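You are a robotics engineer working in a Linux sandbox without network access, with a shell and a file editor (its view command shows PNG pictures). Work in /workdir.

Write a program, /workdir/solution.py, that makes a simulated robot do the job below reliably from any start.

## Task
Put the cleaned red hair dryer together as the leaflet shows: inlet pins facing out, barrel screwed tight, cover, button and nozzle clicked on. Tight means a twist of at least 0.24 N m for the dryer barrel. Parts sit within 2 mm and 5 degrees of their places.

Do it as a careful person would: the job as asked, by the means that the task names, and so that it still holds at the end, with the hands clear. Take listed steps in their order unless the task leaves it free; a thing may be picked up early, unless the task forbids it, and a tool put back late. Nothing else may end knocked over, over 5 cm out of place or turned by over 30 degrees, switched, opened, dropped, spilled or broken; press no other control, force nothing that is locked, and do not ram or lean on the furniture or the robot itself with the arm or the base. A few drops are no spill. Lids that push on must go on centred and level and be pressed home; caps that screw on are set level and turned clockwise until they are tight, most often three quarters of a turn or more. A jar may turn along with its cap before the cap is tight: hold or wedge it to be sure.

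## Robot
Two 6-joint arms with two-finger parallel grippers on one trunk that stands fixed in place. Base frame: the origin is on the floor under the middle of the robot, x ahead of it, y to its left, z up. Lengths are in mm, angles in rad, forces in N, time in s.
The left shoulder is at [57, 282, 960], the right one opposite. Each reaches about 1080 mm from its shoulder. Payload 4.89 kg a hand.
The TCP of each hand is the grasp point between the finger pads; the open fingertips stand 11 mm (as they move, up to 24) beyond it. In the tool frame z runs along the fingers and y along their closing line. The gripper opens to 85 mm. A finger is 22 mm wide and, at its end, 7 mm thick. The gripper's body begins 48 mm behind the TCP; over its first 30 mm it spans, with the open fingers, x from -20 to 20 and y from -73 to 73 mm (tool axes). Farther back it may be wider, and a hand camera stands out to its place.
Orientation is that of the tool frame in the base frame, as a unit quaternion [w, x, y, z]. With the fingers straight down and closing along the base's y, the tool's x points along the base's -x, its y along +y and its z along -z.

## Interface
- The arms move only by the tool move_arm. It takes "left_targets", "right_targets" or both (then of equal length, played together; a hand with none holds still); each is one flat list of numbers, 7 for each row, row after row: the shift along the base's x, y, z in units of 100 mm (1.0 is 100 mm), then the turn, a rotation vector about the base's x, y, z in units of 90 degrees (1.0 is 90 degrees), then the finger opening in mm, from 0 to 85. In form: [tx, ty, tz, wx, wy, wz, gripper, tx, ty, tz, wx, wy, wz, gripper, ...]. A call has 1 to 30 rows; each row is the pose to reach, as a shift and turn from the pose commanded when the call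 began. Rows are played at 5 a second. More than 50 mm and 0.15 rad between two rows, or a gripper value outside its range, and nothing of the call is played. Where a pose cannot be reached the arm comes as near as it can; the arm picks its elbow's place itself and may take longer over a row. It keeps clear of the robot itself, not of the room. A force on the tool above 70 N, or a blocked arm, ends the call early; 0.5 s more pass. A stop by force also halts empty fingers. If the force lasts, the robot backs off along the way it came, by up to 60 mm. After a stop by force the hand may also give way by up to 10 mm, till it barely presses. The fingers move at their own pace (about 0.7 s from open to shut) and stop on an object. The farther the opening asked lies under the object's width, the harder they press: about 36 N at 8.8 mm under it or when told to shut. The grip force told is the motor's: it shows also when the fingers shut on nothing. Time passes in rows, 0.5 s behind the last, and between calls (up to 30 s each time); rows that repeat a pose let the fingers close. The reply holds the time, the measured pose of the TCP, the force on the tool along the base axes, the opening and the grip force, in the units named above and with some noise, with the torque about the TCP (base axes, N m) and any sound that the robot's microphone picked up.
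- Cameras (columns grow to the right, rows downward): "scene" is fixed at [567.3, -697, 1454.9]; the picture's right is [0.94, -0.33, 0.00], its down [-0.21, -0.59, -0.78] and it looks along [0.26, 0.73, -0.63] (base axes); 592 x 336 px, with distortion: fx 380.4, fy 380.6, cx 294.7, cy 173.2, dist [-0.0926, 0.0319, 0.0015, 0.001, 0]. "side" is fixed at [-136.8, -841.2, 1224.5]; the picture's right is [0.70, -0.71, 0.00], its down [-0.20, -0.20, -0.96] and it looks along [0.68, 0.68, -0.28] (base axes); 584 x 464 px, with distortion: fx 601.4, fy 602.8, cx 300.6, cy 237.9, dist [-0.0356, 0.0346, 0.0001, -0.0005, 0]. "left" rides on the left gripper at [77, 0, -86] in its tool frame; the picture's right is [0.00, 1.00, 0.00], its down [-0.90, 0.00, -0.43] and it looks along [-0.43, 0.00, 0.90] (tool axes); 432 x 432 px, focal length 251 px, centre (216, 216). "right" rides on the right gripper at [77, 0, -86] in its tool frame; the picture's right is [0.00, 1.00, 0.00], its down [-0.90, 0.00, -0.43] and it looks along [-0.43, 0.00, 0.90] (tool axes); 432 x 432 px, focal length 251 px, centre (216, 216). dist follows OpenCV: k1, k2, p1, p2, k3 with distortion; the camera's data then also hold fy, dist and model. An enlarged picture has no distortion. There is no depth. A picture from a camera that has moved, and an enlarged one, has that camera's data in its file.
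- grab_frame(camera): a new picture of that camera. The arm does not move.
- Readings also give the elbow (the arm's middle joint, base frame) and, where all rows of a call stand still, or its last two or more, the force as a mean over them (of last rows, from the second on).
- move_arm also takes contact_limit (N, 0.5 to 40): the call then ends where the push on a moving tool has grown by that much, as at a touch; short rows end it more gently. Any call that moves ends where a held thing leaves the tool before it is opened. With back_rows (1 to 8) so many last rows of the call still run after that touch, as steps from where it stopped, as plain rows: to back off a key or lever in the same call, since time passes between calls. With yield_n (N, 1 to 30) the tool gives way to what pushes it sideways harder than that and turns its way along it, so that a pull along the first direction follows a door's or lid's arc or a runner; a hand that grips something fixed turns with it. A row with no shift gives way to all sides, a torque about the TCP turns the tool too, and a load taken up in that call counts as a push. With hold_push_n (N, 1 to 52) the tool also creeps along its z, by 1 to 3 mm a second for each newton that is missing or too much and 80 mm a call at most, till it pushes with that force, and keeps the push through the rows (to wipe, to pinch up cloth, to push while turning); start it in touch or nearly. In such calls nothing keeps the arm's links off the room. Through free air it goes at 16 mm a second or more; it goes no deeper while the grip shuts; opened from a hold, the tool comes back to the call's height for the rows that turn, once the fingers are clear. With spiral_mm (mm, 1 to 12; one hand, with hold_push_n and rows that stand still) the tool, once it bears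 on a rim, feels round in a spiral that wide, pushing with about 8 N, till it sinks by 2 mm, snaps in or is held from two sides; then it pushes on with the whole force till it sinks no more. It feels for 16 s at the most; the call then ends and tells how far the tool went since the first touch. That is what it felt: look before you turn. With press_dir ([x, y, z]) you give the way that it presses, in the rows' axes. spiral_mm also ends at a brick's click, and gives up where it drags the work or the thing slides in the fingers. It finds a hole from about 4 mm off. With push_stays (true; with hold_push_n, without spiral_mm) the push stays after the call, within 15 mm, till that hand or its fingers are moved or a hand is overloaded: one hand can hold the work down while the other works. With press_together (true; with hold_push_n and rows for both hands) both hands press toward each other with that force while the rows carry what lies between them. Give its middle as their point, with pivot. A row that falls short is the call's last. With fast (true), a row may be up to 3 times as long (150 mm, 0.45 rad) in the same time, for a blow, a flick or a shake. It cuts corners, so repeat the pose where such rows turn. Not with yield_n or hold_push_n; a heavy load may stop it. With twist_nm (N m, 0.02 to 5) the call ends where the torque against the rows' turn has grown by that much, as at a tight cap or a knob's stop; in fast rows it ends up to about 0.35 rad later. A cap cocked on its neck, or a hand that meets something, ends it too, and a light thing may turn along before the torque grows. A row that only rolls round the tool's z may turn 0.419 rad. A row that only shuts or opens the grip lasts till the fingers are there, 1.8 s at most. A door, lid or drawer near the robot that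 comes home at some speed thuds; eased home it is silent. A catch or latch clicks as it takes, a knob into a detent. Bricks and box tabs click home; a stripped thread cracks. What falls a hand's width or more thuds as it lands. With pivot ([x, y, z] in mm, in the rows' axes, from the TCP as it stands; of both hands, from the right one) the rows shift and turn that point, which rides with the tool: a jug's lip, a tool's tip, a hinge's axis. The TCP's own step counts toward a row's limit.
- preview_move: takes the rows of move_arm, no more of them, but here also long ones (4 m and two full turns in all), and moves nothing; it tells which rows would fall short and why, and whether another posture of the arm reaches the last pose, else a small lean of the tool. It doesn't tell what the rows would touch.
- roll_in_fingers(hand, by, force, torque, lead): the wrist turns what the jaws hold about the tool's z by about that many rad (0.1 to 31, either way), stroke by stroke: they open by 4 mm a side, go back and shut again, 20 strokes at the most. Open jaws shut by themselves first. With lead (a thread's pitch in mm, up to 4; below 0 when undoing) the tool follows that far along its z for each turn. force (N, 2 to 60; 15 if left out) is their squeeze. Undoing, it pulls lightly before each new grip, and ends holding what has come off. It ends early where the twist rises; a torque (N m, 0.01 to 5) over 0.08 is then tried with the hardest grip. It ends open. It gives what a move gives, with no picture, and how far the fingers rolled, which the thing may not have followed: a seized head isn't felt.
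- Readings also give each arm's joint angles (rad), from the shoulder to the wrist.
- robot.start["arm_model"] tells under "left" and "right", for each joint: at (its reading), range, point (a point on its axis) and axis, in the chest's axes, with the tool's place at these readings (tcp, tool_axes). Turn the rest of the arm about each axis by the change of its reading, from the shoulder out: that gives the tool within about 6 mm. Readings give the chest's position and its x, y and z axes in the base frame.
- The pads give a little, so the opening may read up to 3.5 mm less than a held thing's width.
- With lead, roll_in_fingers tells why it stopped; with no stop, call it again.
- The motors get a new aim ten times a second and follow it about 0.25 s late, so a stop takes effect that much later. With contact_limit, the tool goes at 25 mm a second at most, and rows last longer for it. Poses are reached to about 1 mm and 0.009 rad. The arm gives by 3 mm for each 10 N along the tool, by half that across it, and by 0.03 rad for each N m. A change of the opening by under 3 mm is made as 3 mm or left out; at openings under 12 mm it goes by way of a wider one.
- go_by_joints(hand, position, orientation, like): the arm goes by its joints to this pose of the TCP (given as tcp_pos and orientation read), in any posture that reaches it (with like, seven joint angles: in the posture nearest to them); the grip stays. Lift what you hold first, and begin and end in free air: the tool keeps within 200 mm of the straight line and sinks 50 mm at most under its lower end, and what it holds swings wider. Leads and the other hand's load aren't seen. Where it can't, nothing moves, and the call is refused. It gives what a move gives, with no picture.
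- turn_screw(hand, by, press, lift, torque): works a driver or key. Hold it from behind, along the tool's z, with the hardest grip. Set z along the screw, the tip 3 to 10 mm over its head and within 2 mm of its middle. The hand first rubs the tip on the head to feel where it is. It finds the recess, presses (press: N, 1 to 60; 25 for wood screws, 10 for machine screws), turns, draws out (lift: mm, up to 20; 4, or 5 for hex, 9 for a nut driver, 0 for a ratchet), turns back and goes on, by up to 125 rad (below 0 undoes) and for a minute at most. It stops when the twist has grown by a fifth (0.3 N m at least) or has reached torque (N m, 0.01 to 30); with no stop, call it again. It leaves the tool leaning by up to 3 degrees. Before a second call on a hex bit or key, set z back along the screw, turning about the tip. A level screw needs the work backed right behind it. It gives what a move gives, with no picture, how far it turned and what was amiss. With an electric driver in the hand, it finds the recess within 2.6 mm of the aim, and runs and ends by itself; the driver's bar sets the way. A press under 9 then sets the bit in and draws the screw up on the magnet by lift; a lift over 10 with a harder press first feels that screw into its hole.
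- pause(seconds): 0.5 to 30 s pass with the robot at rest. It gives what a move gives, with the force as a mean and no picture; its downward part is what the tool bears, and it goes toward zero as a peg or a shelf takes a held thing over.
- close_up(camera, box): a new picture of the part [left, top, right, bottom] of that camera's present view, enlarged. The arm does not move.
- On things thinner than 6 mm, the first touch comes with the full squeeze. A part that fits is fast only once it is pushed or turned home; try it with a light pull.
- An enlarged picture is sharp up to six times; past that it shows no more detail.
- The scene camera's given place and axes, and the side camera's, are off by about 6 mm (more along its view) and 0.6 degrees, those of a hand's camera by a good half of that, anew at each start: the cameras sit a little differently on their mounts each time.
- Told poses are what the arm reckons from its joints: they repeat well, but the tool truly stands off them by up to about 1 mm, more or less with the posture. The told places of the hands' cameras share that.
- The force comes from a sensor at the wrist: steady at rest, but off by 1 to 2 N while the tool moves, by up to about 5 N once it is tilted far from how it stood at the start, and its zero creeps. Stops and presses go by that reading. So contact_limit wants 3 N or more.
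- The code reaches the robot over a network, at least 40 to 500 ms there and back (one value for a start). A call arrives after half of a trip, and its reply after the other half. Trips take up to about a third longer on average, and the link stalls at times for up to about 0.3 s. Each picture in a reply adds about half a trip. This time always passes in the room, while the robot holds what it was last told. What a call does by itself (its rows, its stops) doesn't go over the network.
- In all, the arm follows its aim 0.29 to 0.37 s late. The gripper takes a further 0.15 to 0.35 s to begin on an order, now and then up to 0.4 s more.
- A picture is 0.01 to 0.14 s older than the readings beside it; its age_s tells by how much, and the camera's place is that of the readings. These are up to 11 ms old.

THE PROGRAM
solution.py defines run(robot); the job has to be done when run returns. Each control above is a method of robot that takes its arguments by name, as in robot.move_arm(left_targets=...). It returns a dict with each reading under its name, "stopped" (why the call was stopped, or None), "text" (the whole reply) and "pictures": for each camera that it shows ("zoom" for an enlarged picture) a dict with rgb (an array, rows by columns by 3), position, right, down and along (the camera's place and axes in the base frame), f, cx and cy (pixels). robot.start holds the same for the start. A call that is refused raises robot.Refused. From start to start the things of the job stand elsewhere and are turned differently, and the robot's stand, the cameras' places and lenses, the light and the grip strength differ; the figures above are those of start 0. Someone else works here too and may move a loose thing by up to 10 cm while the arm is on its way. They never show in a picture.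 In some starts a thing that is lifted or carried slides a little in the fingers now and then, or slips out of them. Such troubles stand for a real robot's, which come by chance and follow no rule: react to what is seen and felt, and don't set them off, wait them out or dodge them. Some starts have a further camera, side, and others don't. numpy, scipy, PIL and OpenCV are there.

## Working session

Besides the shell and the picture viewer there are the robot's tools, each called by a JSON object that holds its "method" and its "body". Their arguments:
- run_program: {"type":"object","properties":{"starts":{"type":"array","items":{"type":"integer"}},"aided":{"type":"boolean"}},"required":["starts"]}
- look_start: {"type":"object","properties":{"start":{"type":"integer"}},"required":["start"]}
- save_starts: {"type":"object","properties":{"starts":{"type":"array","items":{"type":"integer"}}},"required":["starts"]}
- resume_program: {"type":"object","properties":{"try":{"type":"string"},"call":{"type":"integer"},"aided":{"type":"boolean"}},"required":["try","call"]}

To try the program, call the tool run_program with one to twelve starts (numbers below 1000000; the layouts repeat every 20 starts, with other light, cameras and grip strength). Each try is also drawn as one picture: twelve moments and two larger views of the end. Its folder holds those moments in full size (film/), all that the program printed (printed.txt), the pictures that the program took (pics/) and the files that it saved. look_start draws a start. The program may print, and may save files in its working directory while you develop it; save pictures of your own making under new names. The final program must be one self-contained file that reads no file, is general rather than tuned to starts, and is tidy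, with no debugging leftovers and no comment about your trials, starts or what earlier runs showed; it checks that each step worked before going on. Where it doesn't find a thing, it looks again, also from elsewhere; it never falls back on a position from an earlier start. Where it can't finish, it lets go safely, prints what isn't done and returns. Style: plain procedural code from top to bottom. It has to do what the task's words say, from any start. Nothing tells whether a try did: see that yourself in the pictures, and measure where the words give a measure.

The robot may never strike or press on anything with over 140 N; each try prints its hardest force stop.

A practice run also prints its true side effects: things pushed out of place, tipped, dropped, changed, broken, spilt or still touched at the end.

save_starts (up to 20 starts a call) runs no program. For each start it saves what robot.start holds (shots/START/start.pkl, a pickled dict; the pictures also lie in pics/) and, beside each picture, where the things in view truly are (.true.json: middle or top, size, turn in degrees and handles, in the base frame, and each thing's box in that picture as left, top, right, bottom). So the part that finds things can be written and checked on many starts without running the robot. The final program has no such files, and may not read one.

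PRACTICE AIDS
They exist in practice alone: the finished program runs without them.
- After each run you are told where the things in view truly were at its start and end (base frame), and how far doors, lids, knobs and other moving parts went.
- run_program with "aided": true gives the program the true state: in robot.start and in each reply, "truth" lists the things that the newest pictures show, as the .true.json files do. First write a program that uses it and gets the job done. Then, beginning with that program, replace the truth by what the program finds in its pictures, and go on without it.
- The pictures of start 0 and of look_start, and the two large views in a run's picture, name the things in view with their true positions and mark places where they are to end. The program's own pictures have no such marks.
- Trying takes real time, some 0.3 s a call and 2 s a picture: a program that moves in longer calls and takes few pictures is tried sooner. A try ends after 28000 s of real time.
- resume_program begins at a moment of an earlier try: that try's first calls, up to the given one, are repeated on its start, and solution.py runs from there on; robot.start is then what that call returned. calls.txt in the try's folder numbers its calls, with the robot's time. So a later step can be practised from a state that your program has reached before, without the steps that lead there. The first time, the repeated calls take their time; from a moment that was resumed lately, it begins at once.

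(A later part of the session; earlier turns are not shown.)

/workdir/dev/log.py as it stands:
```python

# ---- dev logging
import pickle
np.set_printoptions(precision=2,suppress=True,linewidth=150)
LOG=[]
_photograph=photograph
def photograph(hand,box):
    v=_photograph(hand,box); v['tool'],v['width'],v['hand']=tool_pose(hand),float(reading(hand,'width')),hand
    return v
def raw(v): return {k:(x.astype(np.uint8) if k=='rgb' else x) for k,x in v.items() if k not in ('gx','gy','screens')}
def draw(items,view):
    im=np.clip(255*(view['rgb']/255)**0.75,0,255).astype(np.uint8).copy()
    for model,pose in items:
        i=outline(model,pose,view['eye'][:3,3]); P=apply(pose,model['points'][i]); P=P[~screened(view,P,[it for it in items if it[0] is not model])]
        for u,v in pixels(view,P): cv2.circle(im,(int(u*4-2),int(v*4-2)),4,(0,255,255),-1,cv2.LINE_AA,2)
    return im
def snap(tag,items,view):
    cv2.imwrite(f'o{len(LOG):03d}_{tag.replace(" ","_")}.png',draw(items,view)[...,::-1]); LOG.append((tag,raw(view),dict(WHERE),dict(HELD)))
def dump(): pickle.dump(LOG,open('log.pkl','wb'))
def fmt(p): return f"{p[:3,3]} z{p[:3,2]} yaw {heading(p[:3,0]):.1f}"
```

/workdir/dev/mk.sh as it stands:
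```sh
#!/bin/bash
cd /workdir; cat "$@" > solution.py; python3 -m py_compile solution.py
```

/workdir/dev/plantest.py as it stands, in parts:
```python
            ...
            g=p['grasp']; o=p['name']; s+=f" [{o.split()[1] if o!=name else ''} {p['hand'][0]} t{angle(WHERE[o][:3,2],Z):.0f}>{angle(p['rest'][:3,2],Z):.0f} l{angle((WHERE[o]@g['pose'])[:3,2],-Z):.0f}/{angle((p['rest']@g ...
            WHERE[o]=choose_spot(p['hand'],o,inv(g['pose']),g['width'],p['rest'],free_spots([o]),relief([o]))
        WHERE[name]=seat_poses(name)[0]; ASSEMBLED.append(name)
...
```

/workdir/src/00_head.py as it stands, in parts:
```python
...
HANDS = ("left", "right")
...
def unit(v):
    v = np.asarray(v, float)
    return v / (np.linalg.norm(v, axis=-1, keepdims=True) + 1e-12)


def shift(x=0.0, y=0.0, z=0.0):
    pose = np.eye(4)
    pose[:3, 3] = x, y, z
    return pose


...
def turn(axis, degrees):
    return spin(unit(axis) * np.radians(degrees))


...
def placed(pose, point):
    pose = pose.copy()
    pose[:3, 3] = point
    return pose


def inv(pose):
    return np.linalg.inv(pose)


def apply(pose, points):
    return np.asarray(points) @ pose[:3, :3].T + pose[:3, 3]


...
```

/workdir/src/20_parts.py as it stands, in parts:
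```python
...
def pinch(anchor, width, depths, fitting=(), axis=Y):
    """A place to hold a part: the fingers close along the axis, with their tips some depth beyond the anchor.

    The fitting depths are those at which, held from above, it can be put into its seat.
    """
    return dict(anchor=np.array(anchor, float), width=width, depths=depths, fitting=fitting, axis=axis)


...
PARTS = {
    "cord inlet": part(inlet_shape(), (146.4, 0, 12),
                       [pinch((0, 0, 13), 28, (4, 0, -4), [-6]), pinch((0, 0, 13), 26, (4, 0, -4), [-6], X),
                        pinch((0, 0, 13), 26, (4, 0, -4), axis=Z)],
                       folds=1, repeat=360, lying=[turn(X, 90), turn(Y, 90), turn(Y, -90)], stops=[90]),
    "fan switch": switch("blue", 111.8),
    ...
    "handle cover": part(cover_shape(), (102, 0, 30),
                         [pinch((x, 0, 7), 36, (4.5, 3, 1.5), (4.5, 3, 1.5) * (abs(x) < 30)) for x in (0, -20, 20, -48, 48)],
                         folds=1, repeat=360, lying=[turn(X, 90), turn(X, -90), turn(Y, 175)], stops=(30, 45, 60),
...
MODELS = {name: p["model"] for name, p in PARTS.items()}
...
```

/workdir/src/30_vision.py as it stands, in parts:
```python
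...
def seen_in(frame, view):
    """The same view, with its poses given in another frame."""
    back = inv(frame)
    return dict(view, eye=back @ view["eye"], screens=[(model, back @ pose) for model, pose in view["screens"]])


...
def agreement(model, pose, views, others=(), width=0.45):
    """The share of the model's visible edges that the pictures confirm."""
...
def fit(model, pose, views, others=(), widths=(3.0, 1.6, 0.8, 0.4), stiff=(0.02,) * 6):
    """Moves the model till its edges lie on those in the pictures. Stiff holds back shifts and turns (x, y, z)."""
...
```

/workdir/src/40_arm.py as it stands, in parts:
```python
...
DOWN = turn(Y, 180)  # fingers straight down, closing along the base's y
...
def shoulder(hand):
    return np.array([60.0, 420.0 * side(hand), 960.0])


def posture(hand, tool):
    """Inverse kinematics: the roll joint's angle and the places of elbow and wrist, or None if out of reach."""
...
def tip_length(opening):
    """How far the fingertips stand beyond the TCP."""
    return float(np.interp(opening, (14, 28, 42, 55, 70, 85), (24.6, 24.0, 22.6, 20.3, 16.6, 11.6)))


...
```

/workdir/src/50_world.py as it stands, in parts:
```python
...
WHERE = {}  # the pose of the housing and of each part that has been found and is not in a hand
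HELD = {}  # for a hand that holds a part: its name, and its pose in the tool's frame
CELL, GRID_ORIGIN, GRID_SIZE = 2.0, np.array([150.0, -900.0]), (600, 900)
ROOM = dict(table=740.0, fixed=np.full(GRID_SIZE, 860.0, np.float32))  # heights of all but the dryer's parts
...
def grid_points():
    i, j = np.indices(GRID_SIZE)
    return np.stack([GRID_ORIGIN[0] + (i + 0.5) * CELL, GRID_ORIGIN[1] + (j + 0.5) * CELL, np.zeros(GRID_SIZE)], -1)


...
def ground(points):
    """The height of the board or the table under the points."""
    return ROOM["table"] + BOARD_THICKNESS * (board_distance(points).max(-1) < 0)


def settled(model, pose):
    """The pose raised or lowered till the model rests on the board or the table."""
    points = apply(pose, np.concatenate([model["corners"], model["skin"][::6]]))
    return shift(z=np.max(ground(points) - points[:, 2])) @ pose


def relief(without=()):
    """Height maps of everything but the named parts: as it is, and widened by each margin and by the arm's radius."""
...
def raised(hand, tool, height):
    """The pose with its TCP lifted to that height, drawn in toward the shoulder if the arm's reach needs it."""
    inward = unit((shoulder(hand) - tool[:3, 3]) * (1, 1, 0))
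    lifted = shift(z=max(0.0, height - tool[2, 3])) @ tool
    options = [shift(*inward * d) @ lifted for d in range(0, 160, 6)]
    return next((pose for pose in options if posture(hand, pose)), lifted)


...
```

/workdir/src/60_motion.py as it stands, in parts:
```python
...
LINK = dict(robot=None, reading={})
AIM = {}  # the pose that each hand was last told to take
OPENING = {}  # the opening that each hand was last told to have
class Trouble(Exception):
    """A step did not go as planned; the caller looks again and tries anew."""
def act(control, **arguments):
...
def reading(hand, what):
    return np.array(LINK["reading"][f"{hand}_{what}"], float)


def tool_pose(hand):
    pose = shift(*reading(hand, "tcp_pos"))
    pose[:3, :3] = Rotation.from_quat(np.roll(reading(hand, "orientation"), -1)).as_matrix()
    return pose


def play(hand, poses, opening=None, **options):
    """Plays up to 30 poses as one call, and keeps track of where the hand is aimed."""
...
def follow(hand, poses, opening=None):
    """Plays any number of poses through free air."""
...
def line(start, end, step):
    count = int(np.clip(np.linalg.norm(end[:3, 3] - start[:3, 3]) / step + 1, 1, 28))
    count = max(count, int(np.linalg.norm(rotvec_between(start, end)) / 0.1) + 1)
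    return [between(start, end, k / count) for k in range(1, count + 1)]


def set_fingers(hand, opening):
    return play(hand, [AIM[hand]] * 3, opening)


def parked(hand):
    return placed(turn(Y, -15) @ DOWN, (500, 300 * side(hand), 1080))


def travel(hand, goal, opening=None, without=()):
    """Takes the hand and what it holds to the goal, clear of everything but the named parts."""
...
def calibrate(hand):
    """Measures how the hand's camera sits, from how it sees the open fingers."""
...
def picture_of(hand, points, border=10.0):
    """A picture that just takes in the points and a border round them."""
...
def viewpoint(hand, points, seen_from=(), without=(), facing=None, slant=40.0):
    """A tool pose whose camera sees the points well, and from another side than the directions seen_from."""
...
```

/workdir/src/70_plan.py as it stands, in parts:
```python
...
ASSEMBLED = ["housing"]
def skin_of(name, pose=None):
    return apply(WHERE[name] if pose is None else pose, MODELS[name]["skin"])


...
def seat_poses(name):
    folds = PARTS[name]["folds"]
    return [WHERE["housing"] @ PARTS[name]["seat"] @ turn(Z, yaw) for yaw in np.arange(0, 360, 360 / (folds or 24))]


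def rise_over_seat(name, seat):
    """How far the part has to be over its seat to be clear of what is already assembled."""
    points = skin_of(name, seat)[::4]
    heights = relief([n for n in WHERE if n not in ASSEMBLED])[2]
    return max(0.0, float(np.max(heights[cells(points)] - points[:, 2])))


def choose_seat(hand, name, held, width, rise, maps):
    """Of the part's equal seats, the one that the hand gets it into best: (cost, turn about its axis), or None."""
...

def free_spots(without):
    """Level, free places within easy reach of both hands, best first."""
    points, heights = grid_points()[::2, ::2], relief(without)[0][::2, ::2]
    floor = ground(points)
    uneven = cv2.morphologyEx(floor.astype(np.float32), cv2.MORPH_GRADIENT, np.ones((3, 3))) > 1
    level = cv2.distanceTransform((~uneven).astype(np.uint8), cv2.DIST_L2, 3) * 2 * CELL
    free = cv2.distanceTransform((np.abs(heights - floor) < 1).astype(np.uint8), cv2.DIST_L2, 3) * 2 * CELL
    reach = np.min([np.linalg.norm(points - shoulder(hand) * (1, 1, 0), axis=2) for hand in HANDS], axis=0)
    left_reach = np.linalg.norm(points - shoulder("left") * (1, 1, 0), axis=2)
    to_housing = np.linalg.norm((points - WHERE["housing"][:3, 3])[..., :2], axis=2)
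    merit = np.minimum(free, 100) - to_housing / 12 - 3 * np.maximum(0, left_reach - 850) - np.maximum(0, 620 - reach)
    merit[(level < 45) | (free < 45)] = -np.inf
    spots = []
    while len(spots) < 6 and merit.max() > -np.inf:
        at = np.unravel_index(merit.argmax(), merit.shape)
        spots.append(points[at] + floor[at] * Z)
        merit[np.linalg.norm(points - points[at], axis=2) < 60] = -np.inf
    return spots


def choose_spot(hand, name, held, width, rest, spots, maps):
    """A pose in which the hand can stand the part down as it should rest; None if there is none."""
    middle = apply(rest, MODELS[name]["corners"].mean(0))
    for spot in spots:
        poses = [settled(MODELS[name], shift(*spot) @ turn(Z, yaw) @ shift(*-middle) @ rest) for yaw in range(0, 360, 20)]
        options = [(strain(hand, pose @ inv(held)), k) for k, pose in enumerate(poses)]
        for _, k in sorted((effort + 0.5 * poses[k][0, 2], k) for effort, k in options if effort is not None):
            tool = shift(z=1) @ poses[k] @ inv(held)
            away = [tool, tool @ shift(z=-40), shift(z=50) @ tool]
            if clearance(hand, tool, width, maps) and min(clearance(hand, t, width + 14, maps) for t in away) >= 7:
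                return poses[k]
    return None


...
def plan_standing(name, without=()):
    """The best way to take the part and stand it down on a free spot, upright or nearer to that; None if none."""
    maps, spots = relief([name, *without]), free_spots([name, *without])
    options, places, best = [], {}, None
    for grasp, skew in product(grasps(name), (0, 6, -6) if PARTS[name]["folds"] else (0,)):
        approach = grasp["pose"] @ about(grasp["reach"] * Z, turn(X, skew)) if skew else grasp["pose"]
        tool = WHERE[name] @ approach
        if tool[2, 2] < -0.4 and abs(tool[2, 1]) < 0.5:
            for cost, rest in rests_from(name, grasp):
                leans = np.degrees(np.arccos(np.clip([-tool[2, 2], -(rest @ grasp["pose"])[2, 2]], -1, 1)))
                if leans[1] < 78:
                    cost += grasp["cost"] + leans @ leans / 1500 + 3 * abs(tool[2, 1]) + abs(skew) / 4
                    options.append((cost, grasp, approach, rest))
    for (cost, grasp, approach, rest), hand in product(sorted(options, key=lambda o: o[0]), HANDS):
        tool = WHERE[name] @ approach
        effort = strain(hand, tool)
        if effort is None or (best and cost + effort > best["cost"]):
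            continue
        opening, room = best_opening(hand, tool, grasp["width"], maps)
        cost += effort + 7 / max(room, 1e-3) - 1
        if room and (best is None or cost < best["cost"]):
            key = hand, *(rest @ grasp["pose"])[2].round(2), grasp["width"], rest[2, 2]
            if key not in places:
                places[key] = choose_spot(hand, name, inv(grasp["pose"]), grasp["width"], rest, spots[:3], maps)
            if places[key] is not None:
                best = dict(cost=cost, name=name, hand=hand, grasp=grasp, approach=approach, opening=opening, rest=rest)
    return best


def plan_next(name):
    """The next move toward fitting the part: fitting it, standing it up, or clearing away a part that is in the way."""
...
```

```bash
cd /workdir && python3 - <<'EOF'
p='src/70_plan.py'; s=open(p).read()
a=s.index('def free_spots'); b=s.index('def choose_spot')
s=s[:a]+'''def free_spots(hand, without):
    """Level, free places within easy reach of this hand and of the left one, which reaches all seats; best first."""
    points, heights = grid_points()[::2, ::2], relief(without)[0][::2, ::2]
    floor = ground(points)
    uneven = cv2.morphologyEx(floor.astype(np.float32), cv2.MORPH_GRADIENT, np.ones((3, 3))) > 1
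    level, free = (cv2.distanceTransform(mask.astype(np.uint8), cv2.DIST_L2, 3) * 2 * CELL
                   for mask in (~uneven, np.abs(heights - floor) < 1))
    merit = np.minimum(free, 100) - np.linalg.norm((points - WHERE["housing"][:3, 3])[..., :2], axis=2) / 12
    for arm in (hand, "left"):
        reach = np.linalg.norm((points - shoulder(arm))[..., :2], axis=2)
        merit -= 2 * np.maximum(0, reach - 850) + np.maximum(0, 620 - reach)
    merit[(level < 42) | (free < 45)] = -np.inf
    spots = []
    while len(spots) < 5 and merit.max() > -np.inf:
        at = np.unravel_index(merit.argmax(), merit.shape)
        spots.append(points[at] + floor[at] * Z)
        merit[np.linalg.norm(points - points[at], axis=2) < 60] = -np.inf
    return spots


'''+s[b:]
s=s.replace("maps, spots = relief([name, *without]), free_spots([name, *without])","maps, spots = relief([name, *without]), {hand: free_spots(hand, [name, *without]) for hand in HANDS}")
s=s.replace("rest, spots[:3], maps)","rest, spots[hand], maps)")
open(p,'w').write(s)
p='dev/plantest.py'; s=open(p).read()
s=s.replace("free_spots([o])","free_spots(p['hand'],[o])")
open(p,'w').write(s)
p='src/20_parts.py'; s=open(p).read()
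s=s.replace("[pinch((x, 0, 7), 36, (4.5, 3, 1.5), (4.5, 3, 1.5) * (abs(x) < 30)) for x in (0, -20, 20, -48, 48)],",
"[pinch((x, 0, 7), 36, (4.5, 3, 1.5, 0, -2), (4.5, 3, 1.5) * (abs(x) < 30))\n                          for x in (0, -20, 20, -48, 48)],")
open(p,'w').write(s)
EOF
cat > src/80_handle.py <<'EOF'


# ---------------------------------------------------------------- handling parts

class Dropped(Trouble):
    """The part is no longer between the fingers."""


def in_place(without=()):
    """The (model, pose) pairs of all that stands somewhere or is held, for what they hide in a picture."""
    things = dict(WHERE, **{name: tool_pose(hand) @ pose for hand, (name, pose) in HELD.items()})
    return {name: (MODELS[name], pose) for name, pose in things.items() if name not in without}


def screens_of(name, pose, views):
    """Those other things that are near enough to hide some of the named one."""
    middle = skin_of(name, pose).mean(0)
    return [(model, at) for model, at in in_place([name]).values()
            if np.linalg.norm(apply(at, model["corners"]) - middle, axis=1).min() < 130]


def feel_way(hand, goal, step=3.0, limit=4.0):
    """Goes toward the goal till the hand meets something; gives how far short of the goal it stopped."""
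    way = unit(goal[:3, 3] - AIM[hand][:3, 3])
    reply = play(hand, line(AIM[hand], goal, step), contact_limit=limit)
    if reply["stopped"] and "left the tool" in reply["stopped"]:
        raise Dropped("the part left the fingers")
    return float((goal[:3, 3] - tool_pose(hand)[:3, 3]) @ way)


def withdraw(hand, distance=45.0):
    """Draws the hand back along its fingers."""
    follow(hand, line(AIM[hand], AIM[hand] @ shift(z=-distance), 8))


def take(plan, views):
    """Goes over the part, looks once more, grips it and lifts it."""
    name, hand, grasp = plan["name"], plan["hand"], plan["grasp"]
    model = MODELS[name]
    travel(hand, WHERE[name] @ plan["approach"] @ shift(z=-40), plan["opening"])
    view = picture_of(hand, skin_of(name))
    others = screens_of(name, WHERE[name], [view])
    pose = fit(model, WHERE[name], views + [view] * 2, others, (1.2, 0.7, 0.4), (0.02,) * 3 + (100, 100, 0.5))
    sure = agreement(model, pose, [view], others, 0.7)
    snap('pre ' + name, [(model, pose)], view); print('  pre', name, fmt(pose), round(sure, 2))
    if sure < 0.3:
        raise Trouble(f"the {name} is not where it was")
    WHERE[name] = pose
    short = feel_way(hand, pose @ plan["approach"], 4)
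    if short > 3:
        withdraw(hand)
        raise Trouble(f"the fingers met something on their way to the {name}")
    set_fingers(hand, grasp["width"] - 9)
    print('  grip', round(short, 1), reading(hand, 'width'), reading(hand, 'grip_force'), reading(hand, 'ft_force'))
    if abs(reading(hand, "width") - grasp["width"] + 1) > 3.5:
        set_fingers(hand, plan["opening"])
        withdraw(hand)
        raise Trouble(f"the fingers did not close on the {name}")
    held = inv(tool_pose(hand)) @ WHERE.pop(name) @ plan["approach"] @ inv(grasp["pose"])
    HELD[hand] = name, shift(y=(inv(grasp["pose"]) - held)[1, 3]) @ held
    follow(hand, line(AIM[hand], raised(hand, AIM[hand], AIM[hand][2, 3] + 22), 6))


def measure_held(hand):
    """Measures how the part sits in the fingers."""
    name, pose = HELD[hand]
    model, tool = MODELS[name], tool_pose(hand)
    view = seen_in(tool, picture_of(hand, skin_of(name, tool @ pose), 12))
    best = fit(model, pose, [view], widths=(2, 1.2, 0.7, 0.4, 0.3), stiff=(0.3, 0.3, 0.3, 3, 0.3, 1))
    sure = agreement(model, best, [view])
    snap('held ' + name, [(model, best)], view); print('  held', fmt(pose), '->', fmt(best), round(sure, 2))
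    HELD[hand] = name, best


def measure_housing(hand):
    """Measures where the housing sits in its nest; what is already fitted moves with it."""
    view = picture_of(hand, skin_of("housing"))
    old, others = WHERE["housing"], screens_of("housing", WHERE["housing"], [view])
    new = fit(MODELS["housing"], old, [view], others, (1.5, 0.8, 0.4), (0.5, 0.5, 30, 1e5, 1e5, 1))
    sure = agreement(MODELS["housing"], new, [view], others)
    snap('housing', [(MODELS['housing'], new)] + others, view); print('  housing', fmt(new), round(sure, 2))
    for name in ASSEMBLED:
        WHERE[name] = new @ inv(old) @ WHERE[name]


def let_go(hand, extra=10.0):
    name, pose = HELD.pop(hand)
    WHERE[name] = tool_pose(hand) @ pose
    set_fingers(hand, float(reading(hand, "width")) + extra)
    withdraw(hand)


def stand_down(hand, rest):
    """Sets what the hand holds down on a free spot, turned as rest says."""
    name = HELD[hand][0]
    measure_held(hand)
    held, width = HELD[hand][1], float(reading(hand, "width"))
    pose = choose_spot(hand, name, held, width, rest, free_spots(hand, []), relief())
    if pose is None:
        raise Trouble(f"there is no free spot for the {name}")
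    travel(hand, shift(z=14) @ pose @ inv(held))
    measure_held(hand)
    short = feel_way(hand, shift(z=-3) @ pose @ inv(HELD[hand][1]), 2)
    print('  stood', fmt(pose), round(short, 1))
    let_go(hand, 14)


def press_home(hand, name):
    """Presses on the part with the closed fingertips till it clicks."""
    for point in PARTS[name]["clicks"]:
        top = apply(WHERE[name], point)
        tool = placed(AIM[hand], top + (tip_length(0) + 5) * Z)
        set_fingers(hand, 0)
        travel(hand, tool)
        feel_way(hand, shift(z=-12) @ tool, 2)
        z0 = tool_pose(hand)[2, 3] - tip_length(0) - WHERE['housing'][2, 3]
        reply = play(hand, [AIM[hand]] * 12, hold_push_n=45)
        print('  press', z0, tool_pose(hand)[2, 3] - tip_length(0) - WHERE['housing'][2, 3], reading(hand, 'ft_force'), extra_text(reply))
        follow(hand, line(AIM[hand], tool, 3))
        feel_way(hand, shift(z=-15) @ tool, 2)
        print('  after', tool_pose(hand)[2, 3] - tip_length(0) - WHERE['housing'][2, 3])
        withdraw(hand, 25)


def fit_in(hand):
    """Carries the held part over its seat, measures both, and lowers it in."""
    name, width = HELD[hand][0], float(reading(hand, "width"))
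    rise = rise_over_seat(name, seat_poses(name)[0])
    _, k = choose_seat(hand, name, HELD[hand][1], width, rise, relief(ASSEMBLED))

    def goal(height):
        return shift(z=height) @ seat_poses(name)[k] @ inv(HELD[hand][1])

    travel(hand, next(pose for pose in (goal(rise + 20) @ shift(x=-d) for d in (40, 25, 10, 0)) if posture(hand, pose)))
    measure_held(hand)
    measure_housing(hand)
    follow(hand, line(AIM[hand], goal(rise + 12), 15) + line(goal(rise + 12), goal(rise + 4), 4))
    print('  rise', rise, 'err', tool_pose(hand)[:3, 3] - goal(rise + 4)[:3, 3])
    short = feel_way(hand, goal(-12))
    at = inv(WHERE['housing']) @ tool_pose(hand) @ HELD[hand][1]
    print('  AT', fmt(at), reading(hand, 'ft_force'), reading(hand, 'wrist_torque'), extra_text(LINK['reading']))
    if name == "dryer barrel":
        reply = act('roll_in_fingers', hand=hand, by=8, force=30, torque=.35, lead=3); AIM[hand] = tool_pose(hand); OPENING[hand] = float(reading(hand, 'width'))
        print('  barrel', fmt(inv(WHERE['housing']) @ tool_pose(hand) @ HELD[hand][1]), extra_text(reply))
    let_go(hand)
    ASSEMBLED.append(name)
    press_home(hand, name)
EOF
cat >> dev/log.py <<'EOF'
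def extra_text(r): return r['text'].split('chest axes')[1].split('\n',1)[1:] , {k:v for k,v in r.items() if not k.startswith(('left','right','chest')) and k not in('text','truth','pictures','stopped','t')}
EOF
cat > dev/e5.py <<'EOF'

TRUE={}
def upd():
    for t in LINK['reading']['truth']:
        m=t['name']
        if m in PARTS and m in WHERE and m not in ASSEMBLED and np.linalg.norm(t['centre']-apply(WHERE[m],[0,0,t['size'][2]/2]))>8:
            print('MOVED',m,t['centre']); WHERE[m]=shift(*t['centre'])@turn(Z,t['yaw'])@shift(z=-t['size'][2]/2)
        TRUE[m]=t
def refine(name):
    seen,views=[],[]; hand='left' if WHERE[name][1,3]>0 else 'right'
    for k in range(2):
        tool,ray=viewpoint(hand,skin_of(name),seen,[name]); seen.append(ray); travel(hand,tool,85); upd(); views.append(picture_of(hand,skin_of(name),20))
    t=TRUE[name]; p=PARTS[name]; m=MODELS[name]; c=np.array([0,0,t['size'][2]/2]); vs=views
    if t['tilt']<2: G=[turn(Z,t['yaw']+a) for a in ((0,) if p['folds'] or not p['repeat'] else (0,13,26,39))]
    elif t['tilt']<45: G=[turn(turn(Z,a)[:3,0],t['tilt'])@turn(Z,t['yaw']+b) for a in range(0,360,30) for b in ((0,) if p['folds'] or not p['repeat'] else (0,17,34))]
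    else: G=[turn(Z,a)@turn(ax,t['tilt']) for a in range(0,360,15) for ax in ((Y,) if not p['folds'] else (X,Y))]
    G=[shift(*t['centre'])@g@shift(*-c) for g in G]
    G=sorted(G,key=lambda g:-agreement(m,g,vs,width=1.5))[:5]
    F=[fit(m,g,vs) for g in G]; sc=[agreement(m,f,vs) for f in F]; WHERE[name]=F[int(np.argmax(sc))]
    print(name,'refined',fmt(WHERE[name]),round(max(sc),2))
    return views
def setup(robot):
    LINK.update(robot=robot,reading=dict(robot.start))
    for h in HANDS: AIM[h]=tool_pose(h); OPENING[h]=85
    upd()
    for h,y in (('left',300),('right',-250),('right',-100)):
        travel(h,placed(turn(Y,-10)@DOWN,(720,y,1060)),85); calibrate(h); act('grab_frame',camera=h); upd()
    T=TRUE; c=T['dryer housing']['centre']; by=c[1]+14; WHERE['housing']=shift(c[0],c[1]+63.7,752)@turn(Z,-90)
    g=grid_points(); ROOM['fixed'][:]=ground(g); ROOM['fixed'][g[...,0]>1080]=1000; ROOM['fixed'][(g[...,1]<by-470)&(g[...,0]>740)&(g[...,0]<965)]=850; ROOM['fixed'][g[...,1]>by+560]=2000; ROOM['fixed'][g[...,0]<590]=700
    for n in PARTS:
        t=T[n]; WHERE[n]=shift(*t['centre'])@turn(Z,t['yaw'])@shift(z=-t['size'][2]/2)
    seen,vs=[],[]
    for k in range(2):
        tool,ray=viewpoint('left',skin_of('housing'),seen,['housing']); seen.append(ray); travel('left',tool); vs.append(picture_of('left',skin_of('housing')))
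    WHERE['housing']=fit(MODELS['housing'],WHERE['housing'],vs,stiff=(.02,.02,.02,1e5,1e5,.02)); print('housing',fmt(WHERE['housing']))
    d=WHERE['housing'][2,3]-752; ROOM['table']+=d; ROOM['fixed']+=d
def run(robot):
  try:
    setup(robot)
    for n in PARTS:
        for attempt in range(6):
          try:
            views=refine(n); plan=plan_next(n)
            if plan['name']!=n: views=refine(plan['name']); plan=plan_standing(plan['name'])
            take(plan,views); h=plan['hand']
            if plan['rest'] is not None: stand_down(h,plan['rest']); continue
            fit_in(h)
            v=picture_of(h,skin_of(n),20); snap('done '+n,[(MODELS[n],WHERE[n])],v); upd(); print('  TRUTH',TRUE[n]['centre'],TRUE[n]['yaw'],TRUE[n]['tilt'],TRUE[n]['foot_top_z'],TRUE['dryer housing']['centre'])
            break
          except Trouble as e:
            print('TROUBLE',e)
            for h in list(HELD): m,pose=HELD.pop(h); WHERE[m]=settled(MODELS[m],tool_pose(h)@pose); set_fingers(h,85); withdraw(h); act('grab_frame',camera=h); upd()
    for h in HANDS: travel(h,parked(h))
  finally: dump()
EOF
dev/mk.sh src/*.py dev/log.py dev/e5.py; export OMP_NUM_THREADS=1; (python3 dev/plantest.py 12 19 > /tmp/o1 2>&1 &  python3 dev/plantest.py 15 >/tmp/o2 2>&1; wait; cat /tmp/o1 /tmp/o2)
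```

```text
12 13s  inlet:r0.7 [ r t0>0 l20/20 c2.2] switch:l0.4 switch:l0.6 cover:r1.7 button:r1.1 filter:l0.1 guard:l0.0 wheel:l0.0 motor:l0.1 coil:l0.0 sleeve:l0.0 [ r t98>0 l39/60 c4.1] barrel:l0.1 [ r t0>0 l10/10 c1.0] grille:l0.1 [ r t0>0 l20/20 c0.8] nozzle:l0.5
19 9s  inlet:r0.5 [ r t90>90 l20/20 c16.6] [ l t90>0 l50/40 c2.9] switch:l0.3 [sleeve l t0>0 l0/0 c0.0] switch:l2.8 cover:r0.6 button:r0.5 filter:l0.1 guard:l0.1 [ l t13>0 l7/20 c1.5] wheel:l0.1 motor:l0.4 coil:l0.2 sleeve:l0.1 [ l t98>0 l48/50 c3.7] barrel:l0.1 [ r t0>0 l10/10 c0.8] grille:l0.1 nozzle:l0.4
15 16s  inlet:r1.3 [ r t0>0 l0/0 c0.6] switch:l0.4 [ r t90>90 l20/20 c17.1] [ l t90>0 l50/40 c3.1] switch:l0.4 [ r t0>0 l0/0 c8.0] cover:r0.3 button:r0.1 filter:l0.1 guard:l0.1 wheel:l0.1 motor:l0.1 coil:l0.7 [ l t0>0 l10/10 c0.3] sleeve:l0.1 [ r t98>0 l48/50 c3.6] barrel:l0.1 grille:r1.6 nozzle:r1.7
```

{"method": "run_program", "body": {"starts": [20], "aided": true}}

```text
start 20: the program ran to its end; ended at 942 s after 378 calls; force stops 0; side effects: none; picture: runs/013_start20/film.png
truly, at the start (base frame, mm): lint filter middle [691.0, 144.0, 747.0], turned 92.0 degrees; hair guard middle [809.0, 409.0, 757.0], turned 178.0 degrees; fan wheel middle [981.0, 462.0, 757.0], turned -42.0 degrees; dryer motor middle [905.0, 330.0, 770.0], turned -90.0 degrees; heater coil middle [883.0, 234.0, 785.0], turned -38.0 degrees; heat sleeve middle [918.0, 162.0, 787.0], turned -173.0 degrees; front grille middle [905.0, -12.0, 762.0], turned -90.0 degrees; heat switch middle [709.0, -111.0, 758.0], turned 39.0 degrees; fan switch middle [854.0, -57.0, 770.0], turned 0.0 degrees; cord inlet middle [850.0, -152.0, 765.0], turned 100.0 degrees; dryer barrel middle [913.0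, 80.0, 803.0], turned -90.0 degrees; dryer nozzle middle [913.0, -103.0, 785.0], turned -90.0 degrees; handle cover middle [862.0, -263.0, 755.0], turned 26.0 degrees; cool button middle [697.0, -253.0, 746.0], turned 98.0 degrees; dryer housing middle [790.0, 111.0, 781.0], turned -90.0 degrees; dryer board middle [845.0, 125.0, 759.0], turned -90.0 degrees
truly, at the end (base frame, mm): lint filter middle [790.0, 175.0, 778.0], turned 90.0 degrees; hair guard middle [791.0, 175.0, 791.0], turned 165.0 degrees; fan wheel middle [789.0, 173.0, 807.0], turned -59.0 degrees; dryer motor middle [691.0, 195.0, 770.0], turned -99.0 degrees; heater coil middle [663.0, 196.0, 765.0], turned -128.0 degrees; heat sleeve middle [664.0, 196.0, 765.0], turned -86.0 degrees; front grille middle [733.0, 194.0, 766.0], turned -55.0 degrees; heat switch middle [791.0, 95.0, 782.0], turned -90.0 degrees; fan switch middle [790.0, 63.0, 782.0], turned 90.0 degrees; cord inlet middle [791.0, 29.0, 777.0], turned -90.0 degrees; dryer barrel middle [987.0, 281.0, 777.0], turned 148.0 degrees; dryer nozzle middle [791.0, 176.0, 840.0], turned -89.0 degrees; handle cover middle [790.0, 73.0, 792.0], turned -90.0 degrees; cool button middle [790.0, 118.0, 800.0], turned 92.0 degrees
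mes; it has an f, cx and cy of its own': '', '3.15 times; it has an f, cx and cy of its own': '', '4.08 times; it has an f, cx and cy of its own': '', '1.36 times; it has an f, cx and cy of its own': '', '3.27 times; it has an f, cx and cy of its own': '', '2.96 times; it has an f, cx and cy of its own': '', '3.51 times; it has an f, cx and cy of its own': '', '2.68 times; it has an f, cx and cy of its own': '', '1.47 times; it has an f, cx and cy of its own': '', '2.94 times; it has an f, cx and cy of its own': '', '2.73 times; it has an f, cx and cy of its own': '', '2.75 times; it has an f, cx and cy of its own': '', '2.24 times; it has an f, cx and cy of its own': '', '1.87 times; it has an f, cx and cy of its own': '', 'stopped in row 14 (left hand)': "the force on the tool changed by as much as was asked; the commanded pose now lies on the row's line, as far along as the tool got", '2.57 times; it has an f, cx and cy of its own': '', '2.32 times; it has an f, cx and cy of its own': '', '2.40 times; it has an f, cx and cy of its own': '', '2.22 times; it has an f, cx and cy of its own': '', 'stopped in row 20 (left hand)': "the force on the tool changed by as much as was asked; the commanded pose now lies on the row's line, as far along as the tool got", '2.86 times; it has an f, cx and cy of its own': '', '1.74 times; it has an f, cx and cy of its own': '', '2.34 times; it has an f, cx and cy of its own': '', '1.71 times; it has an f, cx and cy of its own': '', '1.70 times; it has an f, cx and cy of its own': '', '1.75 times; it has an f, cx and cy of its own': '', '1.76 times; it has an f, cx and cy of its own': '', '2.53 times; it has an f, cx and cy of its own': '', '2.17 times; it has an f, cx and cy of its own': '', 'fingers rolled': 2.618, 'strokes': 2, '2.11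 times; it has an f, cx and cy of its own': '', '4.19 times; it has an f, cx and cy of its own': '', '3.46 times; it has an f, cx and cy of its own': '', '3.25 times; it has an f, cx and cy of its own': '', '2.54 times; it has an f, cx and cy of its own': '', '2.29 times; it has an f, cx and cy of its own': '', '2.90 times; it has an f, cx and cy of its own': '', '2.10 times; it has an f, cx and cy of its own': '', '2.59 times; it has an f, cx and cy of its own': '', '2.41 times; it has an f, cx and cy of its own': ''})
  press 185.0214016247229 120.42140162472288 [ 0.6  1.7 13.6] ([], {})
  after 181.92140162472288
  TRUTH [791.0, 176.0, 840.0] -89.0 1 [806.0, 873.0] [790.0, 112.0, 781.0]
```

```bash
cd /workdir && ls && wc -l src/*.py dev/*.py
```

```text
__pycache__
dev
pics
runs
shots
solution.py
src
start0
    83 src/00_head.py
    82 src/10_mesh.py
   149 src/20_parts.py
   133 src/30_vision.py
    92 src/40_arm.py
   122 src/50_world.py
   161 src/60_motion.py
   192 src/70_plan.py
   147 src/80_handle.py
    16 dev/cal1.py
    47 dev/cal2.py
    16 dev/e1.py
    31 dev/e2.py
    34 dev/e3.py
   113 dev/e4.py
    54 dev/e5.py
    27 dev/fake.py
    11 dev/g1.py
    46 dev/hough.py
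    55 dev/lib0.py
    21 dev/log.py
     1 dev/m0.py
    24 dev/meas.py
    15 dev/mont.py
    26 dev/off.py
    67 dev/padfit.py
    53 dev/par.py
    17 dev/plantest.py
    20 dev/rect.py
    19 dev/room.py
     8 dev/showparts.py
    16 dev/truthfit.py
  1898 total
```

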